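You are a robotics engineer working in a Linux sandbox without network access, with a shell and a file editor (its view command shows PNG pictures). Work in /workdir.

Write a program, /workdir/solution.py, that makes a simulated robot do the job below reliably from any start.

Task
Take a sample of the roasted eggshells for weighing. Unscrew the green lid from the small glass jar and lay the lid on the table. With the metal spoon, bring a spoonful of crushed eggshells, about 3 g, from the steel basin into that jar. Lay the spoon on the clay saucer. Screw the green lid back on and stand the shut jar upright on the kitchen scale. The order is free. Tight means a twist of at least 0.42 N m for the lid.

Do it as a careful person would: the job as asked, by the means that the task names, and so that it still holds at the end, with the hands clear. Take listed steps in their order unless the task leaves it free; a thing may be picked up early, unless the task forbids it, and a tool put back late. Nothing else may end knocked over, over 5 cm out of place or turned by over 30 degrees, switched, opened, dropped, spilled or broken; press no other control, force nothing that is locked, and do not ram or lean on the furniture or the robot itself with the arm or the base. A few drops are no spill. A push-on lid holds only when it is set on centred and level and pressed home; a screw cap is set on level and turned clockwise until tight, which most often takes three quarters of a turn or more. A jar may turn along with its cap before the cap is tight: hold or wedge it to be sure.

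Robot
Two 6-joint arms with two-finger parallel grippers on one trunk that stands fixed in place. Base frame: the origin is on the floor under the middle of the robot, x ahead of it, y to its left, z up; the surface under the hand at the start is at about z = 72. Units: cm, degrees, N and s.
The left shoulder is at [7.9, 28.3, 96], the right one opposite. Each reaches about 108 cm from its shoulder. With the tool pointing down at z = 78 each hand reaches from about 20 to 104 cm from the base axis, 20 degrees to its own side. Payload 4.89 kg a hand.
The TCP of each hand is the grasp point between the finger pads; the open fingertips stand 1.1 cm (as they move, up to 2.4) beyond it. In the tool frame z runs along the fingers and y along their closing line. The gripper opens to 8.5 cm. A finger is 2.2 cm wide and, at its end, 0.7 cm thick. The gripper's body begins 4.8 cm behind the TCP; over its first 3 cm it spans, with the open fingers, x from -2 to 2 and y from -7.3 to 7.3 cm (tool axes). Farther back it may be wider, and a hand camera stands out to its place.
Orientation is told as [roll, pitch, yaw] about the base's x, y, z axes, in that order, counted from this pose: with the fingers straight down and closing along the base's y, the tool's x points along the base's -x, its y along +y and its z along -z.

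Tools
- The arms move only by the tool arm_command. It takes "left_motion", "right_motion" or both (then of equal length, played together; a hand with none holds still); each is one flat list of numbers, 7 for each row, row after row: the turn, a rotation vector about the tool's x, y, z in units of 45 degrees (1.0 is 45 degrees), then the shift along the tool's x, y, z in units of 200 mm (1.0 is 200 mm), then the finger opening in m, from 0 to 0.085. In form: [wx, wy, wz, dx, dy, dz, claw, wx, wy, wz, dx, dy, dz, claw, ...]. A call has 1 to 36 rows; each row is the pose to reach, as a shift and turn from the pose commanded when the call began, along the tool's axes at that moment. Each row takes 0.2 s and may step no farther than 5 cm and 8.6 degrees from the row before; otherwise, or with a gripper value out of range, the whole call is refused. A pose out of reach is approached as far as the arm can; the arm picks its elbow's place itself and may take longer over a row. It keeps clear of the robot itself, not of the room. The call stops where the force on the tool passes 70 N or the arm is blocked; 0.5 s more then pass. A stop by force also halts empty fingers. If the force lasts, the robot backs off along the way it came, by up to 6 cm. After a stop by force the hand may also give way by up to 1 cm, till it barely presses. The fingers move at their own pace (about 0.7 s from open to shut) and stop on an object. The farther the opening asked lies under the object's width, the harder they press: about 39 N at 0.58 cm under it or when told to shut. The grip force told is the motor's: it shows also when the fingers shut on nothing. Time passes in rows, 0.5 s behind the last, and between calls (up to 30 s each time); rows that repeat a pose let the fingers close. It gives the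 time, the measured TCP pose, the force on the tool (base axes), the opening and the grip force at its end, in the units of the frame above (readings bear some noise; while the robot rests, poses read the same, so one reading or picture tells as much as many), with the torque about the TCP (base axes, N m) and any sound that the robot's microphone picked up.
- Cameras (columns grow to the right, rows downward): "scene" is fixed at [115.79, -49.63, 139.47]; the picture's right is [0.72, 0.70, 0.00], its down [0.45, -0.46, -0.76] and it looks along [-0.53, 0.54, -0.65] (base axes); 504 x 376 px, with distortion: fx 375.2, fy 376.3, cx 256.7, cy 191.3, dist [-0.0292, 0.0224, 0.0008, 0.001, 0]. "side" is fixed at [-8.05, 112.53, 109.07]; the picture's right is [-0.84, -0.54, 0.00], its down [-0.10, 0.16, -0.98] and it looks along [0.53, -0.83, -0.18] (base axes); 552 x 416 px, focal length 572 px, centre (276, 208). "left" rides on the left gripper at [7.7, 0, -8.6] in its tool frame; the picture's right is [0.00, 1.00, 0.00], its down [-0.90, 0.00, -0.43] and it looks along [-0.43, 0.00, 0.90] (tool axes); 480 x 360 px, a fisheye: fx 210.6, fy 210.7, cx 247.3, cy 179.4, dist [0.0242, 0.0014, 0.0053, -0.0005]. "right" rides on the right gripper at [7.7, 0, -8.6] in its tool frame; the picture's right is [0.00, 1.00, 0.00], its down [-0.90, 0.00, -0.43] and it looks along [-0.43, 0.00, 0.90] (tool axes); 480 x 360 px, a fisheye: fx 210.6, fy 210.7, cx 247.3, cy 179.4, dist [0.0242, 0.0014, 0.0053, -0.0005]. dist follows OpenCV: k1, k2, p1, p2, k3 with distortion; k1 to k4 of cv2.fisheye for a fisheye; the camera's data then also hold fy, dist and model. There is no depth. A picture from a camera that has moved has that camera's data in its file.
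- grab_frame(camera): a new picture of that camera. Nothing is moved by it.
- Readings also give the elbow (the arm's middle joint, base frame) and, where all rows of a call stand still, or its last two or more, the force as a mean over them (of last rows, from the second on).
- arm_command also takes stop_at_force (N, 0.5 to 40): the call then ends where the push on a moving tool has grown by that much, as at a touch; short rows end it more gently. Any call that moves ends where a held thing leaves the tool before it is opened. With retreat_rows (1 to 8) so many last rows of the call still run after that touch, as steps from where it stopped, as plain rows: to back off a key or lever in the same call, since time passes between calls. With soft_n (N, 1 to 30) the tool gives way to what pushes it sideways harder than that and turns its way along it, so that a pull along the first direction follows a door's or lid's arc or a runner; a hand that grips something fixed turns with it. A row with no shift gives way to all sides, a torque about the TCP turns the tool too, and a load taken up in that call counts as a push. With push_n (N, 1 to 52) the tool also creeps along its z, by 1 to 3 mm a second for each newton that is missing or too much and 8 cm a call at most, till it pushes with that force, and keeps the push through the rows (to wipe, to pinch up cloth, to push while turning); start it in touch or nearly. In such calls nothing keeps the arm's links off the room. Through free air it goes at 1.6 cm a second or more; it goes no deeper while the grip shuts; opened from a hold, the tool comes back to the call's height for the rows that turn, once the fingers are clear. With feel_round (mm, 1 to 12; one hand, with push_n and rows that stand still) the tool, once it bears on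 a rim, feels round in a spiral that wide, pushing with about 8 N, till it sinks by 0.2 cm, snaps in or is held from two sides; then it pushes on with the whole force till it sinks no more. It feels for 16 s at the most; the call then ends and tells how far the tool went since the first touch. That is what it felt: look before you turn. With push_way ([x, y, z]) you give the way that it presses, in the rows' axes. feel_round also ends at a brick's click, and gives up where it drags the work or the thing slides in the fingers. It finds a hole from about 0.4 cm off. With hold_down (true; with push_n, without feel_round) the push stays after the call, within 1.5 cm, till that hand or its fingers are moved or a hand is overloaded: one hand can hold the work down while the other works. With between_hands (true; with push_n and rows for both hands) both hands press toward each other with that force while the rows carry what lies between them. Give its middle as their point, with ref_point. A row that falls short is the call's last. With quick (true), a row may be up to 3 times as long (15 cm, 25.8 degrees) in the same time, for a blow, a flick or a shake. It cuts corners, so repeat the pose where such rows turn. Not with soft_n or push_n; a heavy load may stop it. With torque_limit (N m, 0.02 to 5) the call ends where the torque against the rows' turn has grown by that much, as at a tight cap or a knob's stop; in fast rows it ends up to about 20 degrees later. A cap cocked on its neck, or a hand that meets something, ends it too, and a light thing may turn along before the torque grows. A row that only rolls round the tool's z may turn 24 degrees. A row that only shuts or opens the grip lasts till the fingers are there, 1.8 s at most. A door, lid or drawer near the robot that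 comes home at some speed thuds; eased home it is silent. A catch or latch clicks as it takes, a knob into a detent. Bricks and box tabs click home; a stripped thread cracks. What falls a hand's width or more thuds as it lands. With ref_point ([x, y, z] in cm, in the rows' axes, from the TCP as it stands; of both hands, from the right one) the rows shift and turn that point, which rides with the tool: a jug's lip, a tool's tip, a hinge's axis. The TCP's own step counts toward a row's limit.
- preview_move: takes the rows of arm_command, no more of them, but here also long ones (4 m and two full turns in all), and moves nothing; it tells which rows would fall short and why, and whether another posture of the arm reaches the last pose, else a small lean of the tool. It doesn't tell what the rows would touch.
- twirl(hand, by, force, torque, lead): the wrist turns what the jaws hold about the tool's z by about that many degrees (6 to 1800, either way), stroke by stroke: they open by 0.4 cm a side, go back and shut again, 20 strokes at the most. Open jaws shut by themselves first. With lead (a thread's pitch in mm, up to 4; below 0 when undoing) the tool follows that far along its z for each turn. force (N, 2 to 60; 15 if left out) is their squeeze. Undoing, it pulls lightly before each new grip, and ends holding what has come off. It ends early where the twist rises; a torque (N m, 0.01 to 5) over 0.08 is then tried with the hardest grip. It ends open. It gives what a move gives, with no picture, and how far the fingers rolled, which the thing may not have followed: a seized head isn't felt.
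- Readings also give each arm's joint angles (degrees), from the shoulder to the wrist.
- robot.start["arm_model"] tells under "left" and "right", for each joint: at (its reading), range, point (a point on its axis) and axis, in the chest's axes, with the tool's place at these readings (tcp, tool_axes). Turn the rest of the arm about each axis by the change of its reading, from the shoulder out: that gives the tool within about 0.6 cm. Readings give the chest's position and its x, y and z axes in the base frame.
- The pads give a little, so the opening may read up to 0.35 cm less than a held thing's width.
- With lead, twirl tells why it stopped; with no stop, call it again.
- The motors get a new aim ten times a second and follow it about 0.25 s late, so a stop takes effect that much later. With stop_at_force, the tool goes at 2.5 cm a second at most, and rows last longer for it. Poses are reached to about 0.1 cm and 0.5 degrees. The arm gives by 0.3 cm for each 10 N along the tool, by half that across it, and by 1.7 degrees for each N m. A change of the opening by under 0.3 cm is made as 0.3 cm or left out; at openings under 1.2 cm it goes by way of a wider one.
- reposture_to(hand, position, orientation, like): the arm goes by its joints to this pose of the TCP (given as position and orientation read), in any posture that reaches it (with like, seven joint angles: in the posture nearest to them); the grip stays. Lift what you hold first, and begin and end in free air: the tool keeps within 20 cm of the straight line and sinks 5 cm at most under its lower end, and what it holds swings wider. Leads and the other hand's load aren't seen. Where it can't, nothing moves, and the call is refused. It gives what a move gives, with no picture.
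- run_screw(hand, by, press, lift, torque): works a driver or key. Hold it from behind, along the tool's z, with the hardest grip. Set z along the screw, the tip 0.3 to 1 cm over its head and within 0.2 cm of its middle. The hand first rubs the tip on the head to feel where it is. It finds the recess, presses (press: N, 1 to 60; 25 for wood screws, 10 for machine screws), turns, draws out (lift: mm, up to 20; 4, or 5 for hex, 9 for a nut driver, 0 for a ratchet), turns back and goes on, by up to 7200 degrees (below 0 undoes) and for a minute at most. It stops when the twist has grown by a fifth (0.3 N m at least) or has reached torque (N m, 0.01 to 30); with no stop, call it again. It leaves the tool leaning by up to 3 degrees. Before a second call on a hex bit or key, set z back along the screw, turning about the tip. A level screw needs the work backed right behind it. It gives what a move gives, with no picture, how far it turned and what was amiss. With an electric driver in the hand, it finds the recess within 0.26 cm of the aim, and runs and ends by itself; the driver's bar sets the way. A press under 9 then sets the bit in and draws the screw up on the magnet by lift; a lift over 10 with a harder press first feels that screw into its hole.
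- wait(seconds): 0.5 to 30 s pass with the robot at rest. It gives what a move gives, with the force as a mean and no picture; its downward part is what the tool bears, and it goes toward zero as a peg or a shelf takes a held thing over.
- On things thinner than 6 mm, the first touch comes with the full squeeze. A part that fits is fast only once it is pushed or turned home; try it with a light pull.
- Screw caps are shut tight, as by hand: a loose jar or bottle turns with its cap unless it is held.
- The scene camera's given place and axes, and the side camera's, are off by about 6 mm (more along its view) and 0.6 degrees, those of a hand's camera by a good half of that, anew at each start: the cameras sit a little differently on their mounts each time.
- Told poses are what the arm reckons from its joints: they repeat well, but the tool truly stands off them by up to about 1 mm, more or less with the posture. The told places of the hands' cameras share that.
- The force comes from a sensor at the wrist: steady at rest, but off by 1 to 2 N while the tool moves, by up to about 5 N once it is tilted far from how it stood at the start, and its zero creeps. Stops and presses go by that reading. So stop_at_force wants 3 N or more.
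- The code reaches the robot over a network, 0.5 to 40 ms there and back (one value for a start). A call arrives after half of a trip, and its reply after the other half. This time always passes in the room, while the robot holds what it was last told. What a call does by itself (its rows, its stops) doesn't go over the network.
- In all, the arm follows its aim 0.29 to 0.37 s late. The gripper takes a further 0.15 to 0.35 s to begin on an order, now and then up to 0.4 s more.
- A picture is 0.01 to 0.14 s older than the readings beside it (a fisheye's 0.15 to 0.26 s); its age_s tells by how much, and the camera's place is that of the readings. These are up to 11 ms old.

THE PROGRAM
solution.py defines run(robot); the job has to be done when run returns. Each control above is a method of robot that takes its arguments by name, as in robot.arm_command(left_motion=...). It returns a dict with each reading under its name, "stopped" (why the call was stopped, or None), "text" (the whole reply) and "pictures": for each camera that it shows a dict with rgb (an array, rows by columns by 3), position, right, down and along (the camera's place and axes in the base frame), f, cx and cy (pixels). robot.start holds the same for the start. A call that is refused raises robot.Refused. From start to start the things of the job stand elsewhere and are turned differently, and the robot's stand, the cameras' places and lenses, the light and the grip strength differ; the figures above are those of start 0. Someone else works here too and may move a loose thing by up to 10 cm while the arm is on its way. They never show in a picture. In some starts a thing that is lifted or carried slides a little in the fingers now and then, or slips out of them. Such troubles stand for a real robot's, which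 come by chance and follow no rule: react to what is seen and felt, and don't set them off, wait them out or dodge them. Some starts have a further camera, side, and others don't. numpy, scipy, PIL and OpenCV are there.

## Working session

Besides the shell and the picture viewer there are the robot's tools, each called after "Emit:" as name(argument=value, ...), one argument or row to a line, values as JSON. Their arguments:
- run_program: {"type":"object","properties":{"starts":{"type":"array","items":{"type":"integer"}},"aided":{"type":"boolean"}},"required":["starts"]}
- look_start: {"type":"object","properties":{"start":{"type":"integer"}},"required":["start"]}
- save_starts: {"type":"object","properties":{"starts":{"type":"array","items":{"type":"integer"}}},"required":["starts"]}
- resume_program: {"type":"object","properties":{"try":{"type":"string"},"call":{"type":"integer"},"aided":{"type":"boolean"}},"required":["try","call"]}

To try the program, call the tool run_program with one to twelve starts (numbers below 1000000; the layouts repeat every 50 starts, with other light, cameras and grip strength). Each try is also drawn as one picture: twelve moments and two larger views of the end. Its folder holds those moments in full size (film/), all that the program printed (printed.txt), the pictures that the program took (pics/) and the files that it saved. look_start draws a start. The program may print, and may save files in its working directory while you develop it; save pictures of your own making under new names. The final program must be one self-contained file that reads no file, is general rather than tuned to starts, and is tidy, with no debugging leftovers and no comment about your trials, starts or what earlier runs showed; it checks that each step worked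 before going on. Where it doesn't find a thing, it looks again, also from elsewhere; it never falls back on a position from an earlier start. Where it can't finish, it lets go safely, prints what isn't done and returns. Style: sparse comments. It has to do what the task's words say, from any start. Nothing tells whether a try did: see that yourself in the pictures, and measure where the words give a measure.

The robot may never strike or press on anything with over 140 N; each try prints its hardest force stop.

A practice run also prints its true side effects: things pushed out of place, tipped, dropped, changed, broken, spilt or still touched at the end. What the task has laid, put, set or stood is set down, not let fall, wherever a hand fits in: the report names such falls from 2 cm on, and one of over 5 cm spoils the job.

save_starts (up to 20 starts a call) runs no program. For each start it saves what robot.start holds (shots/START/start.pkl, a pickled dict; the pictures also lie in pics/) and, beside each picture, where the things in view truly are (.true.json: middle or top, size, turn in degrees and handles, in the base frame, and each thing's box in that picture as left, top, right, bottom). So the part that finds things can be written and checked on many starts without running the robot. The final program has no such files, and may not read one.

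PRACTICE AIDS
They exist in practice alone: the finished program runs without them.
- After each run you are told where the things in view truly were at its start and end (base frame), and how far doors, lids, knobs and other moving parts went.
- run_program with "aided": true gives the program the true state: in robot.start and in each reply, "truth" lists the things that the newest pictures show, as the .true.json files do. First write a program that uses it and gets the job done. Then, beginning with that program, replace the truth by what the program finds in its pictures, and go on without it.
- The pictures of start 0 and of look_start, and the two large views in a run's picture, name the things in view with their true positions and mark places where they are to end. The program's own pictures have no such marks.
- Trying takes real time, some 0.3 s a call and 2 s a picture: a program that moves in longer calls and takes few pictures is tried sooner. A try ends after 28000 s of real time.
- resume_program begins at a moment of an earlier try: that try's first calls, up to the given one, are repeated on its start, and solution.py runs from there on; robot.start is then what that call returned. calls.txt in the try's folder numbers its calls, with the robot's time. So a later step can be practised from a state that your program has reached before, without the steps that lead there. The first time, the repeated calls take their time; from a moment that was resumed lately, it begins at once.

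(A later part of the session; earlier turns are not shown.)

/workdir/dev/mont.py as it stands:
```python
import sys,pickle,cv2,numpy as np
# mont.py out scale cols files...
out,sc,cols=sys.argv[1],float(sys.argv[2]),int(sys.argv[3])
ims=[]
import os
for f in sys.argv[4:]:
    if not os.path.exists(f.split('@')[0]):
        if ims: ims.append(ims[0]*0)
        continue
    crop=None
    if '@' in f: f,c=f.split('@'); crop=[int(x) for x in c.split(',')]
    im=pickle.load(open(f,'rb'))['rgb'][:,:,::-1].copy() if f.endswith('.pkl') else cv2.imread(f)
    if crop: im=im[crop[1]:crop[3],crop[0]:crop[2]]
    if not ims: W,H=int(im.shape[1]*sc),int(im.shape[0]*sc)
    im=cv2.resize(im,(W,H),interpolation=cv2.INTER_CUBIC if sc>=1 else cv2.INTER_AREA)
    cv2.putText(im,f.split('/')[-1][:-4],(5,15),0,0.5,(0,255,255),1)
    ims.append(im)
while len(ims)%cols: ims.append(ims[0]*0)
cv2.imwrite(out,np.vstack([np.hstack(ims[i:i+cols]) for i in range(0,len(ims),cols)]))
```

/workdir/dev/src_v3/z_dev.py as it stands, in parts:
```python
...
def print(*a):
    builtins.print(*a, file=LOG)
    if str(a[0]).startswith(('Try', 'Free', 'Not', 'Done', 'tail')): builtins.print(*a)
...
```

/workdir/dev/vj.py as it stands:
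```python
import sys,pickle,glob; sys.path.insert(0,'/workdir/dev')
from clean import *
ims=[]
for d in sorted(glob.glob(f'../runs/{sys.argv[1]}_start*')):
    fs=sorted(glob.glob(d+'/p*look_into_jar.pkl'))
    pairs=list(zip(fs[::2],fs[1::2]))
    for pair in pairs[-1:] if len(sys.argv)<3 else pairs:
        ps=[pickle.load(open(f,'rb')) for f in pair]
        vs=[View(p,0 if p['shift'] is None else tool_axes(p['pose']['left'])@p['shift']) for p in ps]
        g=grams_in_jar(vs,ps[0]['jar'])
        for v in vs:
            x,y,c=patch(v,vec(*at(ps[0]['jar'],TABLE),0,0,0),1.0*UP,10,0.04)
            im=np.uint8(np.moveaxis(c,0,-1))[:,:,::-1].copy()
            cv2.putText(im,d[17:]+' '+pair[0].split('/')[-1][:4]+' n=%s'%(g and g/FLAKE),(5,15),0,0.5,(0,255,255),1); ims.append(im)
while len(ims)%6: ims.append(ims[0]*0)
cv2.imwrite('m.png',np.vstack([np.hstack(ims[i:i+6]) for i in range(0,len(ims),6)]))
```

View /workdir/runs/017_start35/film.png

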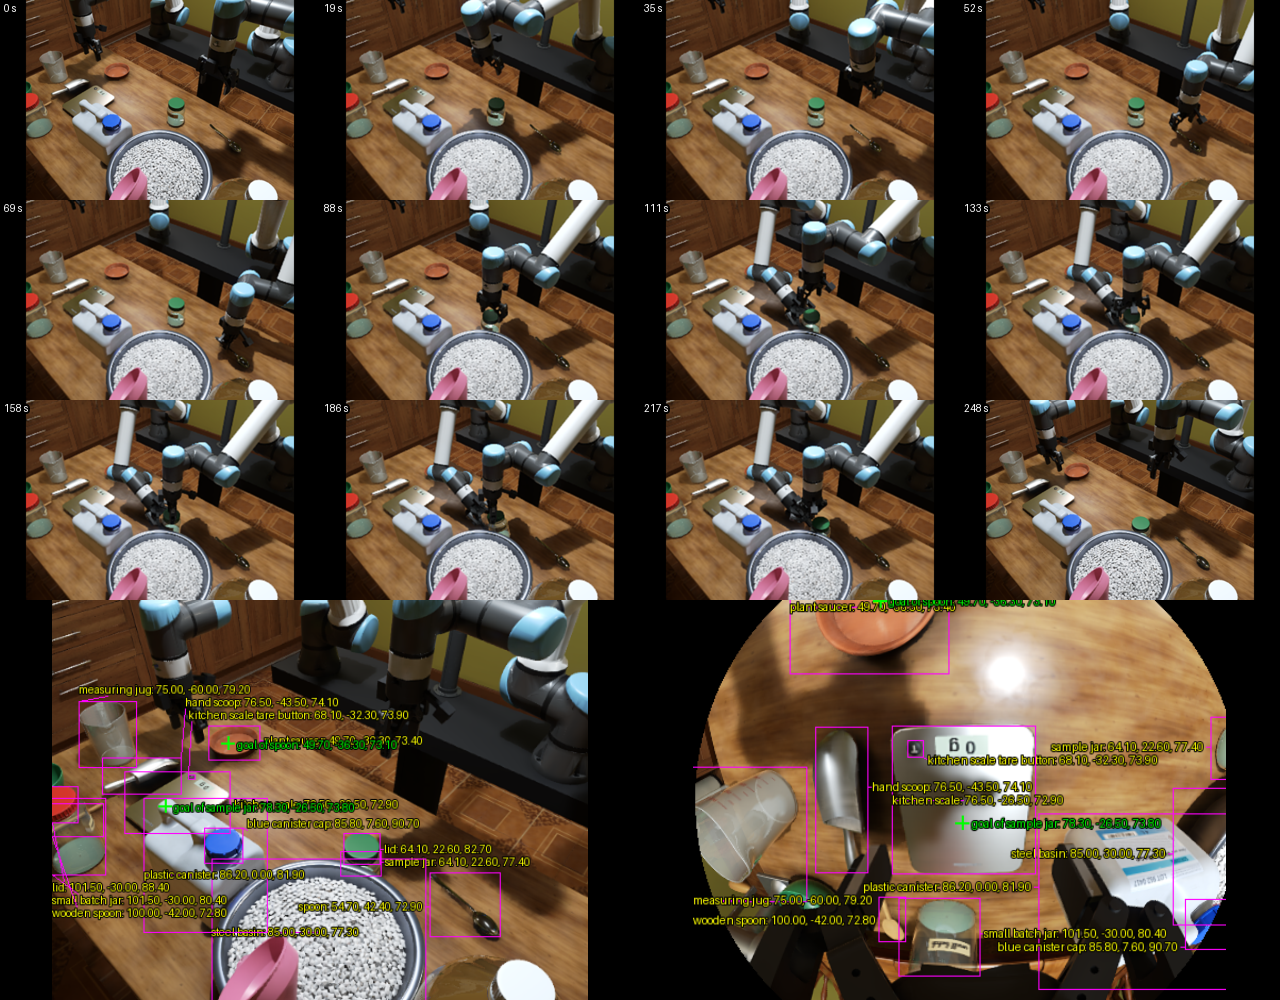

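```bash
cd /workdir/dev; ./lg 017_start35 135 186 | cut -c1-260 | grep -v " PIC"; echo; for d in ../runs/01[67]_*; do echo -n "$(basename $d) "; grep -E "open_jar t|open_jar>lift_lid t" $d/log.txt | grep -v "w 8.5" | sed -E 's/.*F \[([^]]*)\].*/\1/' | awk -F', ' '{printf "(%.0f,%.0f,%.0f) ", $1,$2,$3}' | cut -c1-210; echo; done
```

```text
135 lift_lid t 169.3 l [62.79 16.61 84.27] [0.0 0.0 -44.8] F [6.8 -0.9 -3.1] Tz -0.02 w 7.16 37.7
137 lift_lid t 171.1 l [62.83 16.56 83.8] [0.3 -0.3 -44.8] F [7.2 -0.1 2.4] Tz -0.02 w 7.16 37.6
138 open_jar t 173.7 l [62.94 16.59 83.79] [0.3 -0.3 -44.8] F [0.4 0.1 -0.8] Tz -0.01 w 8.53 0.1
139 grip_top t 175.5 l [62.63 16.58 83.59] [-0.2 0.0 -135.0] F [0.0 0.5 0.2] Tz -0.02 w 8.53 0.1
140 grip_top t 176.3 l [62.63 16.58 83.59] [-0.2 0.0 -134.8] F [0.3 0.3 0.4] Tz -0.02 w 8.53 0.1
142 grip_top t 179.3 l [62.69 16.54 83.67] [0.1 0.1 -134.8] F [0.8 -0.3 2.8] Tz -0.01 w 7.04 37.9
143 open_jar t 183.2 l [63.38 17.43 84.07] [3.8 -0.1 -45.7] F [19.6 23.9 2.2] Tz -0.69 w 7.08 37.6
Trying to take the lid off: the left arm stopped: it fell short.
145 free_hands t 185.8 l [63.01 16.81 84.08] [0.9 0.0 -45.0] F [8.1 6.1 7.2] Tz -0.2 w 8.56 0.8
146 free_hands t 186.8 l [62.65 16.6 87.05] [-0.7 0.0 -45.0] F [-0.2 0.7 -0.2] Tz -0.02 w 8.53 0.0 !! ['stopped in row 2 (right hand): the held thing left the tool; the commanded pose is now the measured one']
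147 free_hands t 187.6 l [62.66 16.59 87.05] [-0.8 0.0 -45.0] F [-0.4 0.5 0.0] Tz -0.01 w 8.53 0.0
148 open_jar t 191.2 l [62.64 16.56 86.08] [0.1 -0.1 -134.9] F [-0.1 0.7 0.4] Tz 0.0 w 8.53 0.1
149 grip_top t 193.0 l [62.67 16.55 83.22] [0.0 0.1 -134.9] F [0.8 -0.1 0.4] Tz -0.01 w 8.53 0.1
151 grip_top t 195.8 l [62.66 16.55 83.21] [0.0 0.1 -134.9] F [0.9 0.4 0.3] Tz 0.0 w 0.0 30.5
Trying to take the lid off: the fingers missed the top of the jar.
153 free_hands t 198.1 l [62.66 16.55 83.21] [0.0 0.1 -134.9] F [0.3 0.3 0.2] Tz 0.0 w 1.48 0.1
154 free_hands t 199.1 l [62.61 16.57 88.08] [0.0 0.1 -134.9] F [-0.3 0.2 -0.2] Tz -0.01 w 1.48 0.0
155 free_hands t 200.9 l [62.61 16.56 88.08] [0.0 0.1 -134.9] F [-0.3 0.3 -0.2] Tz -0.01 w 8.48 0.0
156 open_jar t 201.7 l [62.65 16.57 86.11] [0.0 0.1 -134.9] F [0.1 -0.2 0.0] Tz 0.0 w 8.48 0.2
157 grip_top t 203.5 l [62.66 16.55 83.2] [0.0 0.1 -134.9] F [-0.2 0.4 0.5] Tz 0.01 w 8.48 0.0
159 grip_top t 206.3 l [62.65 16.55 83.2] [0.0 0.1 -134.9] F [-0.5 0.3 0.3] Tz 0.01 w 0.0 27.1
Trying to take the lid off: the fingers missed the top of the jar.
161 free_hands t 208.9 l [62.65 16.55 83.2] [0.0 0.1 -134.9] F [-0.3 0.1 0.3] Tz 0.0 w 1.48 0.0
162 free_hands t 210.0 l [62.62 16.55 88.09] [0.0 0.1 -134.9] F [-0.4 0.1 -0.4] Tz 0.0 w 1.48 0.1
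163 free_hands t 211.8 l [62.61 16.54 88.09] [0.0 0.1 -134.9] F [-0.3 0.1 -0.5] Tz 0.0 w 8.48 0.0
164 open_jar t 212.6 l [62.65 16.53 86.11] [0.0 0.1 -134.9] F [0.5 0.1 -0.3] Tz 0.0 w 8.48 0.0
165 grip_top t 214.4 l [62.64 16.55 83.24] [0.0 0.1 -134.9] F [-0.1 -0.1 -0.3] Tz 0.0 w 8.48 0.1
167 grip_top t 217.2 l [62.64 16.55 83.25] [0.0 0.1 -134.9] F [-0.2 0.2 0.1] Tz 0.0 w 0.0 27.3
Trying to take the lid off: the fingers missed the top of the jar.
169 free_hands t 219.6 l [62.64 16.55 83.25] [0.0 0.1 -134.9] F [0.0 0.1 0.0] Tz 0.0 w 1.48 0.0
170 free_hands t 220.7 l [62.61 16.59 88.12] [0.0 0.1 -134.9] F [-0.2 0.3 -0.2] Tz 0.0 w 1.48 0.0
171 free_hands t 222.3 l [62.6 16.57 88.12] [0.0 0.1 -134.9] F [-0.2 0.3 -0.4] Tz 0.0 w 8.48 0.1
172 open_jar t 223.1 l [62.61 16.56 86.08] [0.0 0.1 -134.9] F [-0.5 0.6 -0.1] Tz 0.0 w 8.48 0.1
173 grip_top t 224.9 l [62.65 16.54 83.22] [0.0 0.1 -134.9] F [-0.2 0.0 0.1] Tz 0.01 w 8.48 0.0
175 grip_top t 227.9 l [62.64 16.55 83.22] [0.0 0.1 -134.9] F [-0.5 0.2 -0.1] Tz 0.01 w 0.0 30.8
Trying to take the lid off: the fingers missed the top of the jar.
177 free_hands t 230.3 l [62.64 16.55 83.21] [0.0 0.1 -134.9] F [-0.3 0.3 -0.2] Tz 0.01 w 1.48 0.2
178 free_hands t 231.3 l [62.6 16.58 88.07] [0.0 0.1 -134.9] F [-0.2 0.5 -0.5] Tz -0.02 w 1.48 0.1
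179 free_hands t 233.0 l [62.59 16.56 88.09] [0.0 0.1 -134.9] F [0.2 0.2 -0.8] Tz -0.02 w 8.53 0.1
180 t 234.0 l [62.65 16.53 94.09] [0.0 0.1 -134.9] F [-0.1 0.6 0.0] Tz -0.01 w 8.53 0.2
181 let_go_of_jar t 235.6 r [63.0 15.68 77.63] [-0.4 -60.0 90.6] F [1.8 0.4 0.0] Tz 0.15 w 8.53 0.1
182 let_go_of_jar t 237.4 r [63.0 12.18 77.61] [-0.4 -60.0 90.6] F [2.0 0.7 0.5] Tz 0.17 w 8.53 0.1
183 let_go_of_jar t 238.5 r [62.99 12.17 82.1] [-0.3 -59.9 90.5] F [2.7 0.1 -0.6] Tz 0.23 w 8.53 0.1
184 let_go_of_jar t 239.9 r [62.98 4.21 94.13] [-0.3 -60.0 90.5] F [2.3 0.5 0.1] Tz 0.2 w 8.53 0.1
Not done: take the lid off; spoon the sample into the jar; screw the lid on; stand the jar on the scale; lay the spoon on the saucer.
185 t 242.1 l [49.97 19.97 100.01] [0.1 0.1 -90.1] F [0.5 0.5 0.0] Tz 0.0 w 8.53 0.0

016_start1 (-0,4,2) (1,2,-6) (2,2,1) (1,4,2) (2,2,-5) (0,4,1) (2,2,-1) (2,2,-6) (3,2,-2) (2,2,-1) (1,1,-1) (1,0,-1) (0,-0,-1) 

016_start16 (6,1,1) (5,1,-6) (6,1,1) (0,0,0) (6,1,-1) (6,1,-6) (5,1,-2) (6,2,0) (6,2,-6) (5,2,1) (6,1,-1) (4,0,-2) (1,-0,-0) (-0,-0,-1) 

016_start19 (-2,4,3) (-1,4,-5) (-1,4,3) (-2,4,0) (-1,4,-5) (-0,4,-1) (-1,3,2) (-1,3,-5) (0,2,2) (-0,3,0) (-1,1,-0) (-0,0,-1) (-0,0,-0) 

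016_start22 (4,-0,3) (5,-1,-5) (4,-1,2) (5,-1,0) (6,-1,-6) (4,-1,-0) (5,-1,0) (5,-0,-6) (5,-2,0) (5,-1,0) (3,-0,-1) (2,0,1) (-1,0,0) 

016_start26 (-2,4,0) (-1,3,-5) (-4,3,2) (-3,2,0) (-2,2,-5) (-1,3,-1) (-0,-0,0) (-1,4,0) (-1,3,-5) (-2,4,0) (0,3,-0) (-1,2,-1) (-0,2,-1) (-0,0,-0) 

016_start27 (4,-1,0) (5,-2,-6) (5,-2,-1) (5,-0,1) (6,-0,-4) (5,0,1) (4,-1,0) (5,-2,-6) (4,-1,-0) (5,0,0) (2,-0,-1) (1,-1,-0) (-0,-1,0) 

016_start36 (4,5,0) (5,4,-7) (4,5,-0) (-0,-0,0) (6,4,1) (7,2,-8) (6,2,0) (8,2,1) (8,2,-5) (6,3,2) (-0,-0,0) (8,2,2) (5,1,-1) (5,0,-2) (0,-0,0) 

016_start37 (5,-1,-0) (5,0,-6) (6,-1,0) (6,1,0) (6,0,-8) (4,1,-0) (6,0,2) (6,-2,-6) (6,-1,0) (6,-0,-0) (4,0,-1) (4,-0,-1) (1,0,-0) 

016_start58 (-1,2,0) (0,2,-6) (-3,2,1) (1,1,0) (0,2,-5) (-1,2,1) (-1,2,3) (-1,2,-5) (-1,2,2) (0,1,0) (0,-0,-0) (-0,-0,-0) (-0,0,-1) 

016_start68 (4,-2,3) (3,-1,-6) (1,-1,2) (4,-1,-0) (3,-0,-8) (2,0,-0) (3,-1,3) (3,-1,-6) (2,-0,2) (4,-0,0) (0,0,0) (0,0,0) (-0,0,-0) 

016_start7 (4,-2,2) (3,-2,-5) (2,-2,2) (3,-1,2) (4,-1,-5) (3,-3,1) (4,-1,2) (5,-1,-6) (4,-2,0) (4,-2,-0) (1,-0,-1) (1,-0,-1) (-1,0,-1) 

016_start71 (-1,3,3) (3,4,-4) (1,4,0) (3,3,-0) (4,2,-6) (3,3,-0) (2,3,3) (2,2,-5) (2,2,1) (2,2,0) (1,-1,-0) (-0,-0,-0) (-0,0,0) 

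017_start0 (6,2,-1) (6,0,-9) (6,1,-2) (7,-0,-0) (6,-2,-7) (6,-2,-1) (6,0,1) (6,-1,-8) (6,-1,-1) (6,-1,-1) (3,1,-3) (4,1,-2) (-0,-1,-0) 

017_start10 (0,-1,0) (-1,0,-5) (-2,0,1) (0,-0,0) (-3,2,4) (-1,1,-5) (-2,0,1) (0,-0,1) (-0,-0,-7) (-1,-0,-0) (0,-1,0) (-0,-0,0) (0,-1,0) (0,-1,0) 

017_start23 (5,1,1) (5,1,-6) (3,2,2) (4,2,-0) (4,1,-6) (4,1,-0) (4,1,-0) (5,1,-6) (4,1,0) (4,1,0) (3,1,-1) (4,1,-2) (0,0,-0) 

017_start29 (6,3,-0) (6,2,-8) (6,4,-2) (8,1,1) (7,0,-7) (7,0,0) (7,1,0) (8,-0,-8) (7,0,0) (8,2,-0) (6,0,-2) (6,0,-2) (0,0,-1) 

017_start30 (5,2,1) (6,0,-6) (5,0,0) (0,0,-0) (5,1,-1) (5,0,-7) (5,1,-0) (5,-1,1) (6,0,-8) (6,-0,0) (0,0,-0) (4,0,-1) (2,1,-2) (3,2,-2) (-0,0,-0) 

017_start32 (-0,0,3) (1,-0,-6) (-0,0,2) (1,0,3) (2,-0,-7) (2,-0,1) (4,-0,0) (2,-0,-7) (3,-1,-1) (1,-0,0) (0,-0,0) (0,-0,-0) (0,0,-0) 

017_start33 (3,4,2) (3,3,-5) (3,3,0) (4,3,3) (4,3,-6) (3,3,2) (4,3,0) (4,2,-6) (4,3,-0) (4,2,0) (3,1,-1) (1,1,-1) (-0,-1,0) 

017_start35 (9,-2,1) (9,0,-6) (8,1,0) (9,-0,1) (8,0,-8) (8,1,1) (9,-2,1) (9,-0,-8) (8,0,0) (7,0,0) (7,-1,-2) (7,-1,-3) (7,-0,2) (20,24,2) (0,-0,0) (0,0,-0) (-0,1,-0) 

017_start39 (2,5,3) (3,2,-5) (2,4,1) (-1,-0,-0) (2,1,2) (3,1,-6) (4,2,0) (2,4,2) (3,3,-6) (4,3,2) (-1,1,-0) (1,3,-0) (2,1,-1) (-0,-0,-1) (-0,0,-1) 

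017_start57 (1,0,0) (1,3,4) (2,2,-4) (1,3,1) (2,2,0) (2,0,-5) (2,3,1) (2,2,-0) (2,1,-5) (1,1,0) (2,3,0) (1,0,-0) (0,0,-0) (0,-0,-0) 

017_start6 (6,2,1) (6,2,-8) (4,2,1) (6,1,2) (6,0,-7) (4,0,2) (0,0,0) (6,2,0) (5,1,-7) (3,1,3) (4,2,-0) (4,2,-1) (0,1,-0) (0,0,0) 

017_start66 (7,2,0) (8,2,-6) (7,1,-0) (0,-0,-0) (6,0,-0) (8,-0,-6) (8,1,-2) (6,0,1) (6,0,-6) (7,2,1) (1,0,0) (6,-0,0) (5,1,-2) (6,-0,-2) (1,-0,0) 
```

```bash
cd /workdir/dev; cat > t.py <<'EOF'
import glob,re,sys
for d in sorted(glob.glob('../runs/%s_*'%sys.argv[1])):
    L=[l for l in open(d+'/log.txt') if 'screw_tight t' in l]; o=[]
    g=[l.split(' w ')[1].split()[:2] for l in open(d+'/log.txt') if 'steady_jar t' in l and ' r [' in l][-1]
    for l in L:
        v=[list(map(float,x.split(','))) for x in re.findall(r'\[([-0-9., ]+)\]',l)[:3]]; tz=float(l.split('Tz ')[1].split()[0]); w=float(l.split(' w ')[1].split()[0])
        if w<8: o.append('%.0f:%.2f(%.0f,%.0f)'%(v[1][2],tz,*v[2][:2]))
    print(d[8:].replace('start',''),*g,'|',*o)
EOF
python t.py '01[67]'; ./lg 017_start6 204 232 | cut -c1-330 | grep -v " PIC"; ./lg 017_start32 212 214 | cut -c1-330
```

```text
016_1 8.12 39.2 | -135:0.07(4,1) -119:-0.47(1,-0) -120:0.24(3,-1) -123:0.54(2,0) -126:0.60(1,-2) -129:0.71(1,-0) -128:0.44(2,0)
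016_16 8.24 36.6 | -135:0.06(1,-1) -120:-0.50(0,-0) -121:0.46(3,0) -124:0.50(0,-0) -126:0.61(0,-1) -129:0.70(1,-1) -129:0.42(2,-1)
016_19 8.12 37.3 | -135:0.09(-1,0) -120:-0.37(0,1) -121:0.46(1,1) -124:0.51(-0,0) -127:0.59(-0,-0) -130:0.66(1,1) -133:0.76(1,2) -132:0.53(-0,2)
016_22 8.32 41.4 | -135:0.06(-1,0) -120:-0.38(-2,0) -121:0.37(0,-0) -124:0.48(-0,0) -126:0.56(-0,1) -129:0.64(1,2) -132:0.70(1,2) -136:0.62(-0,3) -138:0.77(2,4) -138:0.53(0,4)
016_26 8.29 29.2 | -135:0.08(-0,-2) -120:-0.46(-1,0) -121:0.20(1,-0) -123:0.50(1,-1) -126:0.63(0,-0) -129:0.71(1,-1) -129:0.29(1,-0)
016_27 8.32 45.0 | -135:0.07(-1,-1) -121:-0.50(1,-0) -122:0.29(0,-0) -125:0.55(-0,-0) -128:0.65(0,-1) -130:0.74(0,-2) -130:0.42(-0,-1)
016_36 8.32 32.4 | -135:0.07(2,3) -119:-0.44(-1,1) -121:0.42(-0,-0) -123:0.51(0,0) -126:0.60(0,-0) -129:0.69(0,0) -132:0.78(0,-0) -132:0.50(-1,0)
016_37 8.33 36.5 | -135:0.09(2,2) -118:-0.41(2,0) -120:0.20(-0,-0) -122:0.53(1,-0) -125:0.57(1,0) -128:0.72(2,-0) -131:0.79(1,-1) -131:0.57(0,-1)
016_58 8.11 31.4 | -135:0.06(-1,-0) -120:-0.22(-1,0) -121:0.45(0,0) -124:0.52(1,-0) -127:0.60(0,-1) -130:0.69(0,-0) -133:0.75(1,0) -132:0.56(1,1)
016_68 8.35 35.0 | -135:0.07(0,1) -119:-0.41(-1,2) -120:0.27(1,-0) -123:0.52(0,1) -126:0.61(0,0) -129:0.70(0,-0) -128:0.44(0,0)
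016_7 8.09 30.5 | -135:0.06(2,1) -119:-0.40(-1,2) -121:0.38(2,0) -123:0.52(-0,-1) -126:0.58(0,1) -129:0.69(-1,-0) -132:0.77(1,-2) -132:0.54(-1,1)
016_71 8.2 36.5 | -135:0.04(0,-1) -119:-0.44(-0,0) -120:0.33(1,-0) -123:0.51(0,-0) -126:0.61(0,-1) -129:0.68(2,-1) -132:0.77(1,-2) -131:0.54(1,-2)
017_0 8.06 38.6 | -135:0.06(-1,1) -120:-0.42(-1,-0) -121:0.31(2,0) -124:0.55(2,-1) -126:0.60(1,-0) -129:0.69(-0,-1) -132:0.77(-0,-1) -132:0.56(0,-1)
017_10 8.32 33.9 | -135:0.07(1,-0) -121:-0.50(1,-0) -122:0.24(1,-1) -124:0.56(0,-1) -127:0.64(-0,-1) -130:0.72(0,-1) -133:0.75(-0,-1) -132:0.60(0,-1)
017_23 8.24 44.0 | -135:0.08(3,2) -120:-0.45(-1,0) -121:0.29(1,0) -123:0.55(1,0) -126:0.65(0,-0) -129:0.72(0,0) -129:0.44(-1,0)
017_29 8.25 33.7 | -135:0.09(1,-0) -119:-0.45(0,0) -120:0.31(1,-2) -123:0.53(-0,-1) -126:0.63(1,-1) -129:0.70(0,-1) -132:0.79(0,-1) -131:0.54(-0,-0)
017_30 8.37 32.4 | -135:0.07(4,2) -120:-0.49(1,2) -121:0.22(1,0) -124:0.53(1,0) -126:0.61(1,-1) -130:0.68(1,1) -132:0.79(2,-1) -132:0.52(1,-1)
017_32 8.21 42.5 | -135:0.08(0,0) -120:-0.47(0,1) -121:0.16(1,-0) -124:0.56(2,-0) -127:0.64(1,-0) -130:0.73(1,-0) -132:0.82(0,-1) -132:0.55(0,-0)
017_33 8.28 30.0 | -135:0.08(0,-1) -120:-0.50(-0,0) -122:0.24(1,-1) -124:0.54(-0,-1) -127:0.62(1,-1) -130:0.71(1,-1) -129:0.45(-0,-0)
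017_35 8.32 37.5 |
017_39 8.17 34.7 | -135:0.07(1,0) -119:-0.43(-0,1) -121:0.28(-1,0) -123:0.56(0,-1) -126:0.60(-1,-0) -129:0.72(-0,-0) -129:0.54(-0,-0)
017_57 8.08 41.6 | -135:0.06(0,1) -121:-0.49(0,1) -122:0.27(2,1) -124:0.54(2,-1) -127:0.61(0,-1) -130:0.70(1,0) -133:0.78(1,-1) -133:0.49(1,0)
017_6 8.16 30.2 | -135:0.08(1,2) -120:-0.49(-2,0) -122:0.35(1,0) -124:0.52(0,0) -127:0.62(1,-0) -130:0.71(0,-1) -130:0.44(0,-1)
017_66 8.28 36.7 | -135:0.06(0,-1) -119:-0.45(-1,-1) -120:0.33(1,-1) -123:0.52(2,-2) -126:0.62(1,-1) -129:0.70(2,-1) -132:0.77(1,-2) -131:0.55(1,-1)
204 screw_tight t 296.4 l [58.01 17.36 83.37] [0.2 -0.1 -126.8] F [1.0 -0.2 -0.2] Tz 0.62 w 7.04 30.6
205 screw_tight t 297.2 l [58.03 17.36 83.35] [0.2 -0.1 -129.9] F [0.5 -0.6 -0.2] Tz 0.71 w 7.04 30.9
206 screw_tight t 298.1 l [58.03 17.36 83.35] [0.2 -0.1 -129.5] F [0.2 -0.6 -0.1] Tz 0.44 w 7.04 30.7
207 screw_tight t 299.4 l [58.02 17.36 83.35] [0.2 -0.1 -130.0] F [0.2 0.2 0.1] Tz 0.0 w 8.52 0.0
208 shut_jar t 300.5 l [57.97 17.34 87.61] [0.2 -0.1 -130.0] F [-0.2 0.0 0.1] Tz -0.03 w 8.52 0.0
 FIND lid [57.88 17.18 83.1 ] yaw 0.0 score 0.46 z 83.30 
211 weigh_jar t 304.3 l [49.89 45.1 98.1] [-0.4 0.1 -90.1] F [0.1 0.3 -0.2] Tz 0.0 w 8.52 0.0
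212 let_go_of_jar t 305.4 r [57.92 16.27 77.79] [-0.2 -60.2 89.6] F [-0.6 -0.7 -0.7] Tz -0.17 w 8.52 0.0
213 let_go_of_jar t 307.3 r [57.88 12.79 77.79] [-0.2 -60.2 89.6] F [-0.6 -0.1 -1.2] Tz -0.16 w 8.52 0.0
214 let_go_of_jar t 308.3 r [57.88 12.79 82.24] [-0.2 -60.2 89.6] F [-0.9 -0.7 -1.1] Tz -0.23 w 8.52 0.0
215 let_go_of_jar t 309.8 r [57.78 4.71 94.24] [-0.2 -60.2 89.6] F [-0.5 -1.0 -1.3] Tz -0.17 w 8.52 0.0
217 search t 314.1 r [63.23 -28.07 100.21] [0.4 11.8 -0.5] F [0.7 0.2 0.7] Tz 0.02 w 8.52 0.0
Trying to stand the jar on the scale: the right arm stopped: it fell short.
219 free_hands t 316.0 l [49.92 45.08 98.1] [-0.4 0.2 -90.2] F [0.3 0.0 -0.1] Tz -0.03 w 8.52 0.1
221 free_hands t 317.9 r [63.23 -28.06 100.2] [0.4 11.8 -0.5] F [0.3 0.3 0.4] Tz 0.02 w 8.52 0.1
222 right_hand_aside t 321.2 r [48.1 -68.01 102.13] [-0.3 0.3 -0.1] F [0.2 -0.2 0.2] Tz 0.0 w 8.52 0.2
223 weigh_jar t 322.1 l [49.92 45.08 98.1] [-0.4 0.2 -90.1] F [0.2 -0.1 -0.3] Tz 0.0 w 8.52 0.1
225 search t 325.4 r [64.06 -27.96 99.94] [-0.3 12.1 0.0] F [0.0 0.0 -0.4] Tz 0.03 w 8.52 0.0
 FIND kitchen scale [ 71.57 -26.15 72. ] yaw 1.5 score 0.57 z 72.00 
228 hover_over_lid t 330.2 r [57.88 17.31 87.4] [0.0 0.0 -0.1] F [-0.1 -0.7 0.9] Tz 0.0 w 8.52 0.0
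 FIND lid [58.04 18.04 83.1 ] yaw 0.0 score 0.51 z 82.33 
231 calibrate t 332.9 r [57.89 17.29 87.42] [-0.3 0.2 45.1] F [-0.3 -0.8 0.2] Tz 0.0 w 8.52 0.1
212 let_go_of_jar t 307.3 r [57.91 9.84 94.19] [0.0 -60.3 89.4] F [-0.3 0.8 0.8] Tz -0.08 w 8.53 0.1
214 search t 311.6 r [63.04 -27.98 100.06] [0.3 11.9 -0.2] F [-0.6 1.2 0.6] Tz 0.06 w 8.53 0.1
Trying to stand the jar on the scale: the right arm stopped: it fell short.
```

```bash
cd /workdir/dev; for d in ../runs/017_*; do ls $d/p*_end.pkl|tail -1 | sed 's/$/@140,60,360,300/'; done > f.txt; python mont.py m2.png 1.1 6 $(cat f.txt); ls -d ../runs/017_* | tr '\n' ' '; python vj.py 017
```

```text
../runs/017_start0 ../runs/017_start10 ../runs/017_start23 ../runs/017_start29 ../runs/017_start30 ../runs/017_start32 ../runs/017_start33 ../runs/017_start35 ../runs/017_start39 ../runs/017_start57 ../runs/017_start6 ../runs/017_start66 
```

View /workdir/dev/m2.png

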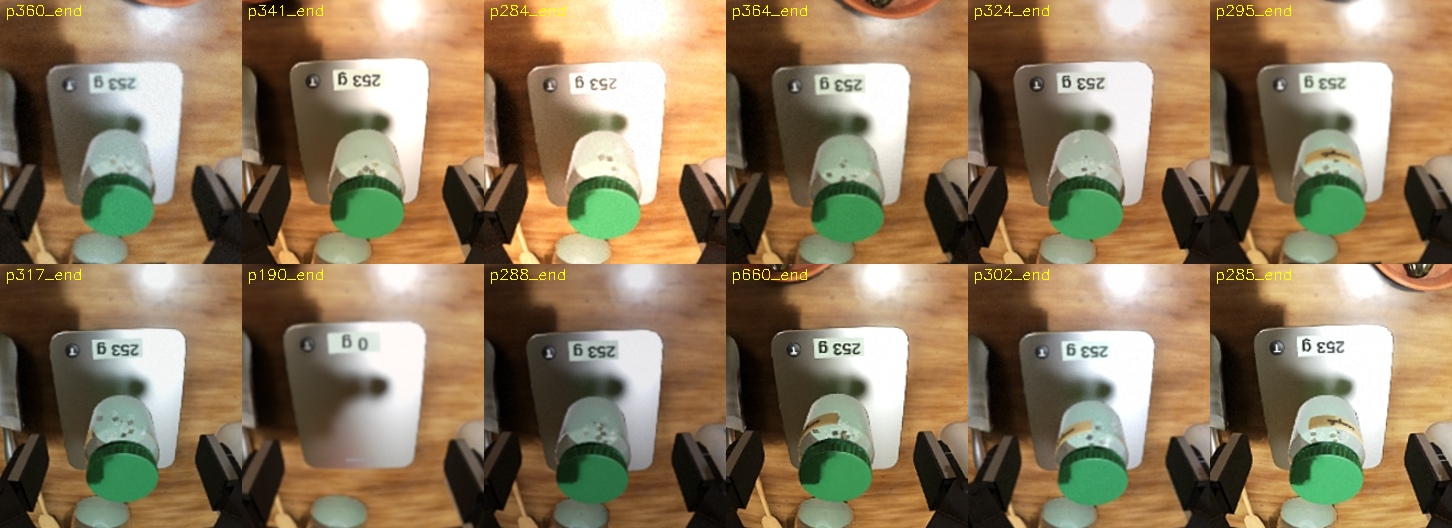

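View /workdir/dev/m.png

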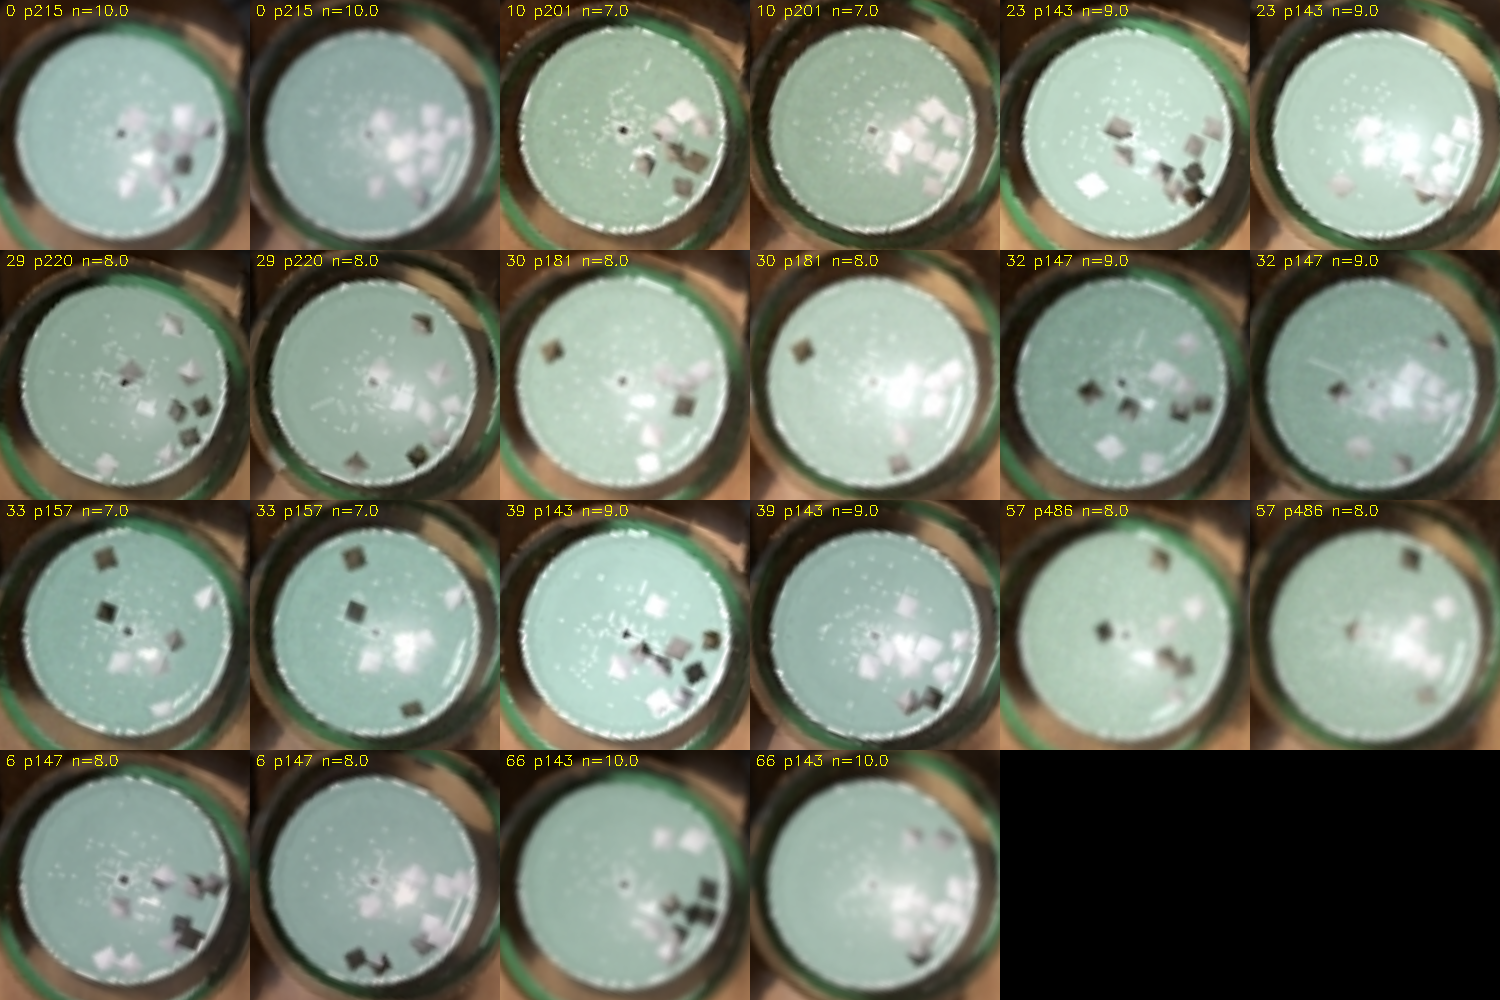

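```bash
cd /workdir/dev; ./lg 017_start57 125 490 | grep -E "HELD|FLAKES|Trying" | sed -E 's/ HELD \[[^]]*\] change/ H/; s/mid.*//' | awk '/^ H/{h=$0; next} {print h, $0; h=""}' | cut -c1-140; python mont.py m.png 0.8 4 $(ls ../runs/017_start30/*check_spoon.pkl) $(ls ../runs/017_start57/*check_spoon.pkl | awk 'NR%5==0')
```

```text
 H [ 0.14 0.24 0. -1.21 -1.24 0. ] score 0.45   FLAKES spoon 0.00 skim 1.10 scoop 0
 H [-0.17 0.02 -0. -1.35 -0.26 0. ] score 0.31   FLAKES spoon 10.27 skim 1.10 scoop 1
 H [ 0.1 -0.03 0.01 -1.07 0.32 0. ] score 0.46   FLAKES spoon 0.00 skim 1.05 scoop 1
 H [-0.46 -0.25 0. -1.73 5.39 0. ] score 0.27   FLAKES spoon 11.56 skim 1.05 scoop 2
 H [-0.22 -0.15 -0. -1.17 4.33 0. ] score 0.42   FLAKES spoon 0.00 skim 0.96 scoop 2
 H [ 0.15 -0.28 -0. 1.11 -0.06 0. ] score 0.45   FLAKES spoon 1.81 skim 0.96 scoop 3
 H [ 0.07 0.05 -0. 0.97 -0. 0. ] score 0.46   FLAKES spoon 0.00 skim 1.20 scoop 3
 H [-0.06 0.01 -0. 0.95 0.11 0. ] score 0.46   FLAKES spoon 0.00 skim 1.20 scoop 4
 H [ 0.08 0.01 -0. 0.98 0.26 0. ] score 0.44   FLAKES spoon 2.52 skim 1.51 scoop 5
  FLAKES jar 3.0
 H [-0.88 -0.57 -0.01 1.26 5.24 0. ] score 0.44   FLAKES spoon 0.00 skim 1.72 scoop 5
 H [-0.15 -0.04 -0.03 1.06 1.65 0. ] score 0.41  Trying to spoon the sample into the jar: the spoon has turned in the fingers.
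  FLAKES jar 3.0
 H [-0.18 0.13 -0.01 -1.02 -1.18 0. ] score 0.45   FLAKES spoon 0.00 skim 1.72 scoop 6
 H [ 0.03 0.11 0.01 -1.39 0.04 0. ] score 0.42   FLAKES spoon 2.81 skim 1.72 scoop 7
  FLAKES jar 6.0
 H [-0.55 -0.41 -0. -1.19 5.1 0. ] score 0.45   FLAKES spoon 0.00 skim 1.83 scoop 7
 H [-0.1 -0.07 -0.01 -1.07 -0.58 0. ] score 0.46   FLAKES spoon 0.00 skim 1.83 scoop 8
 H [-0.07 -0.03 -0.01 -1.38 -0.6 0. ] score 0.41   FLAKES spoon 3.97 skim 1.93 scoop 9
 H [-0.27 -0.16 -0. -1.18 2.31 0. ] score 0.43   FLAKES spoon 0.00 skim 1.89 scoop 9
 H [-0.04 -0.03 -0.01 -1.19 -0.79 0. ] score 0.43   FLAKES spoon 0.00 skim 1.89 scoop 10
 H [ 0.16 -0.21 0. 0.39 0.19 0. ] score 0.37   FLAKES spoon 6.61 skim 1.99 scoop 11
 H [-0.05 -0.07 -0. 0.8 2.83 0. ] score 0.47   FLAKES spoon 0.00 skim 1.86 scoop 11
 H [ 0.01 0.04 -0. 0.69 -0.15 0. ] score 0.44   FLAKES spoon 0.00 skim 1.86 scoop 12
 H [-0.18 -0.15 0.02 1.1 -1.13 0. ] score 0.42   FLAKES spoon 0.00 skim 1.96 scoop 13
 H [0.1 0.09 0.01 0.71 1.11 0. ] score 0.40   FLAKES spoon 4.86 skim 2.06 scoop 14
 H [-0.76 -0.55 -0.01 1.25 4.78 0. ] score 0.42   FLAKES spoon 0.00 skim 1.99 scoop 14
 H [-0.45 -0.18 -0. 0.8 3.03 0. ] score 0.41   FLAKES spoon 0.34 skim 1.99 scoop 15
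 H [ 0.02 -0.08 -0.01 1.33 -0.63 0. ] score 0.42   FLAKES spoon 0.23 skim 2.07 scoop 16
 H [-0.09 -0.06 -0.03 0.92 4.96 0. ] score 0.39  Trying to spoon the sample into the jar: the spoon has turned in the fingers.
  FLAKES jar 6.0
 Trying to spoon the sample into the jar: the left arm stopped: stopped in row 7 (left hand): the held thing left the tool; the commanded po
  FLAKES jar 6.0
 H [-0.2 0.17 -0.02 -1.16 -1.82 0. ] score 0.43   FLAKES spoon 0.00 skim 2.17 scoop 17
 H [ 0.03 0. 0. -1.27 -0.14 0. ] score 0.39   FLAKES spoon 5.16 skim 2.17 scoop 18
 H [-0.36 -0.28 0. -1.18 4.94 0. ] score 0.47   FLAKES spoon 0.00 skim 2.09 scoop 18
 H [ 0.05 -0.4 -0. 1.03 13.47 0. ] score 0.35  Trying to spoon the sample into the jar: the spoon has turned in the fingers.
  FLAKES jar 6.0
 H [ 0.05 0.22 0. -1.34 -1.36 0. ] score 0.39   FLAKES spoon 1.91 skim 2.09 scoop 19
 H [-0.23 -0.09 0.02 -1.47 -0.64 0. ] score 0.41   FLAKES spoon 3.44 skim 2.09 scoop 20
 H [ 0. 0.05 0. -1.39 -0.19 0. ] score 0.39   FLAKES spoon 1.53 skim 2.07 scoop 20
 H [-0.63 -0.42 -0.01 -1.19 5.97 0. ] score 0.40   FLAKES spoon 3.88 skim 2.07 scoop 21
 H [ 0.03 0.01 0.01 -1.21 0.27 0. ] score 0.46   FLAKES spoon 0.00 skim 2.03 scoop 21
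 H [ 0.02 -0.27 0.03 0.35 -0.66 0. ] score 0.43   FLAKES spoon 0.00 skim 2.03 scoop 22
 H [-0.59 -0.44 -0.02 0.91 5.74 0. ] score 0.42   FLAKES spoon 2.50 skim 2.13 scoop 23
  FLAKES jar 8.0
```

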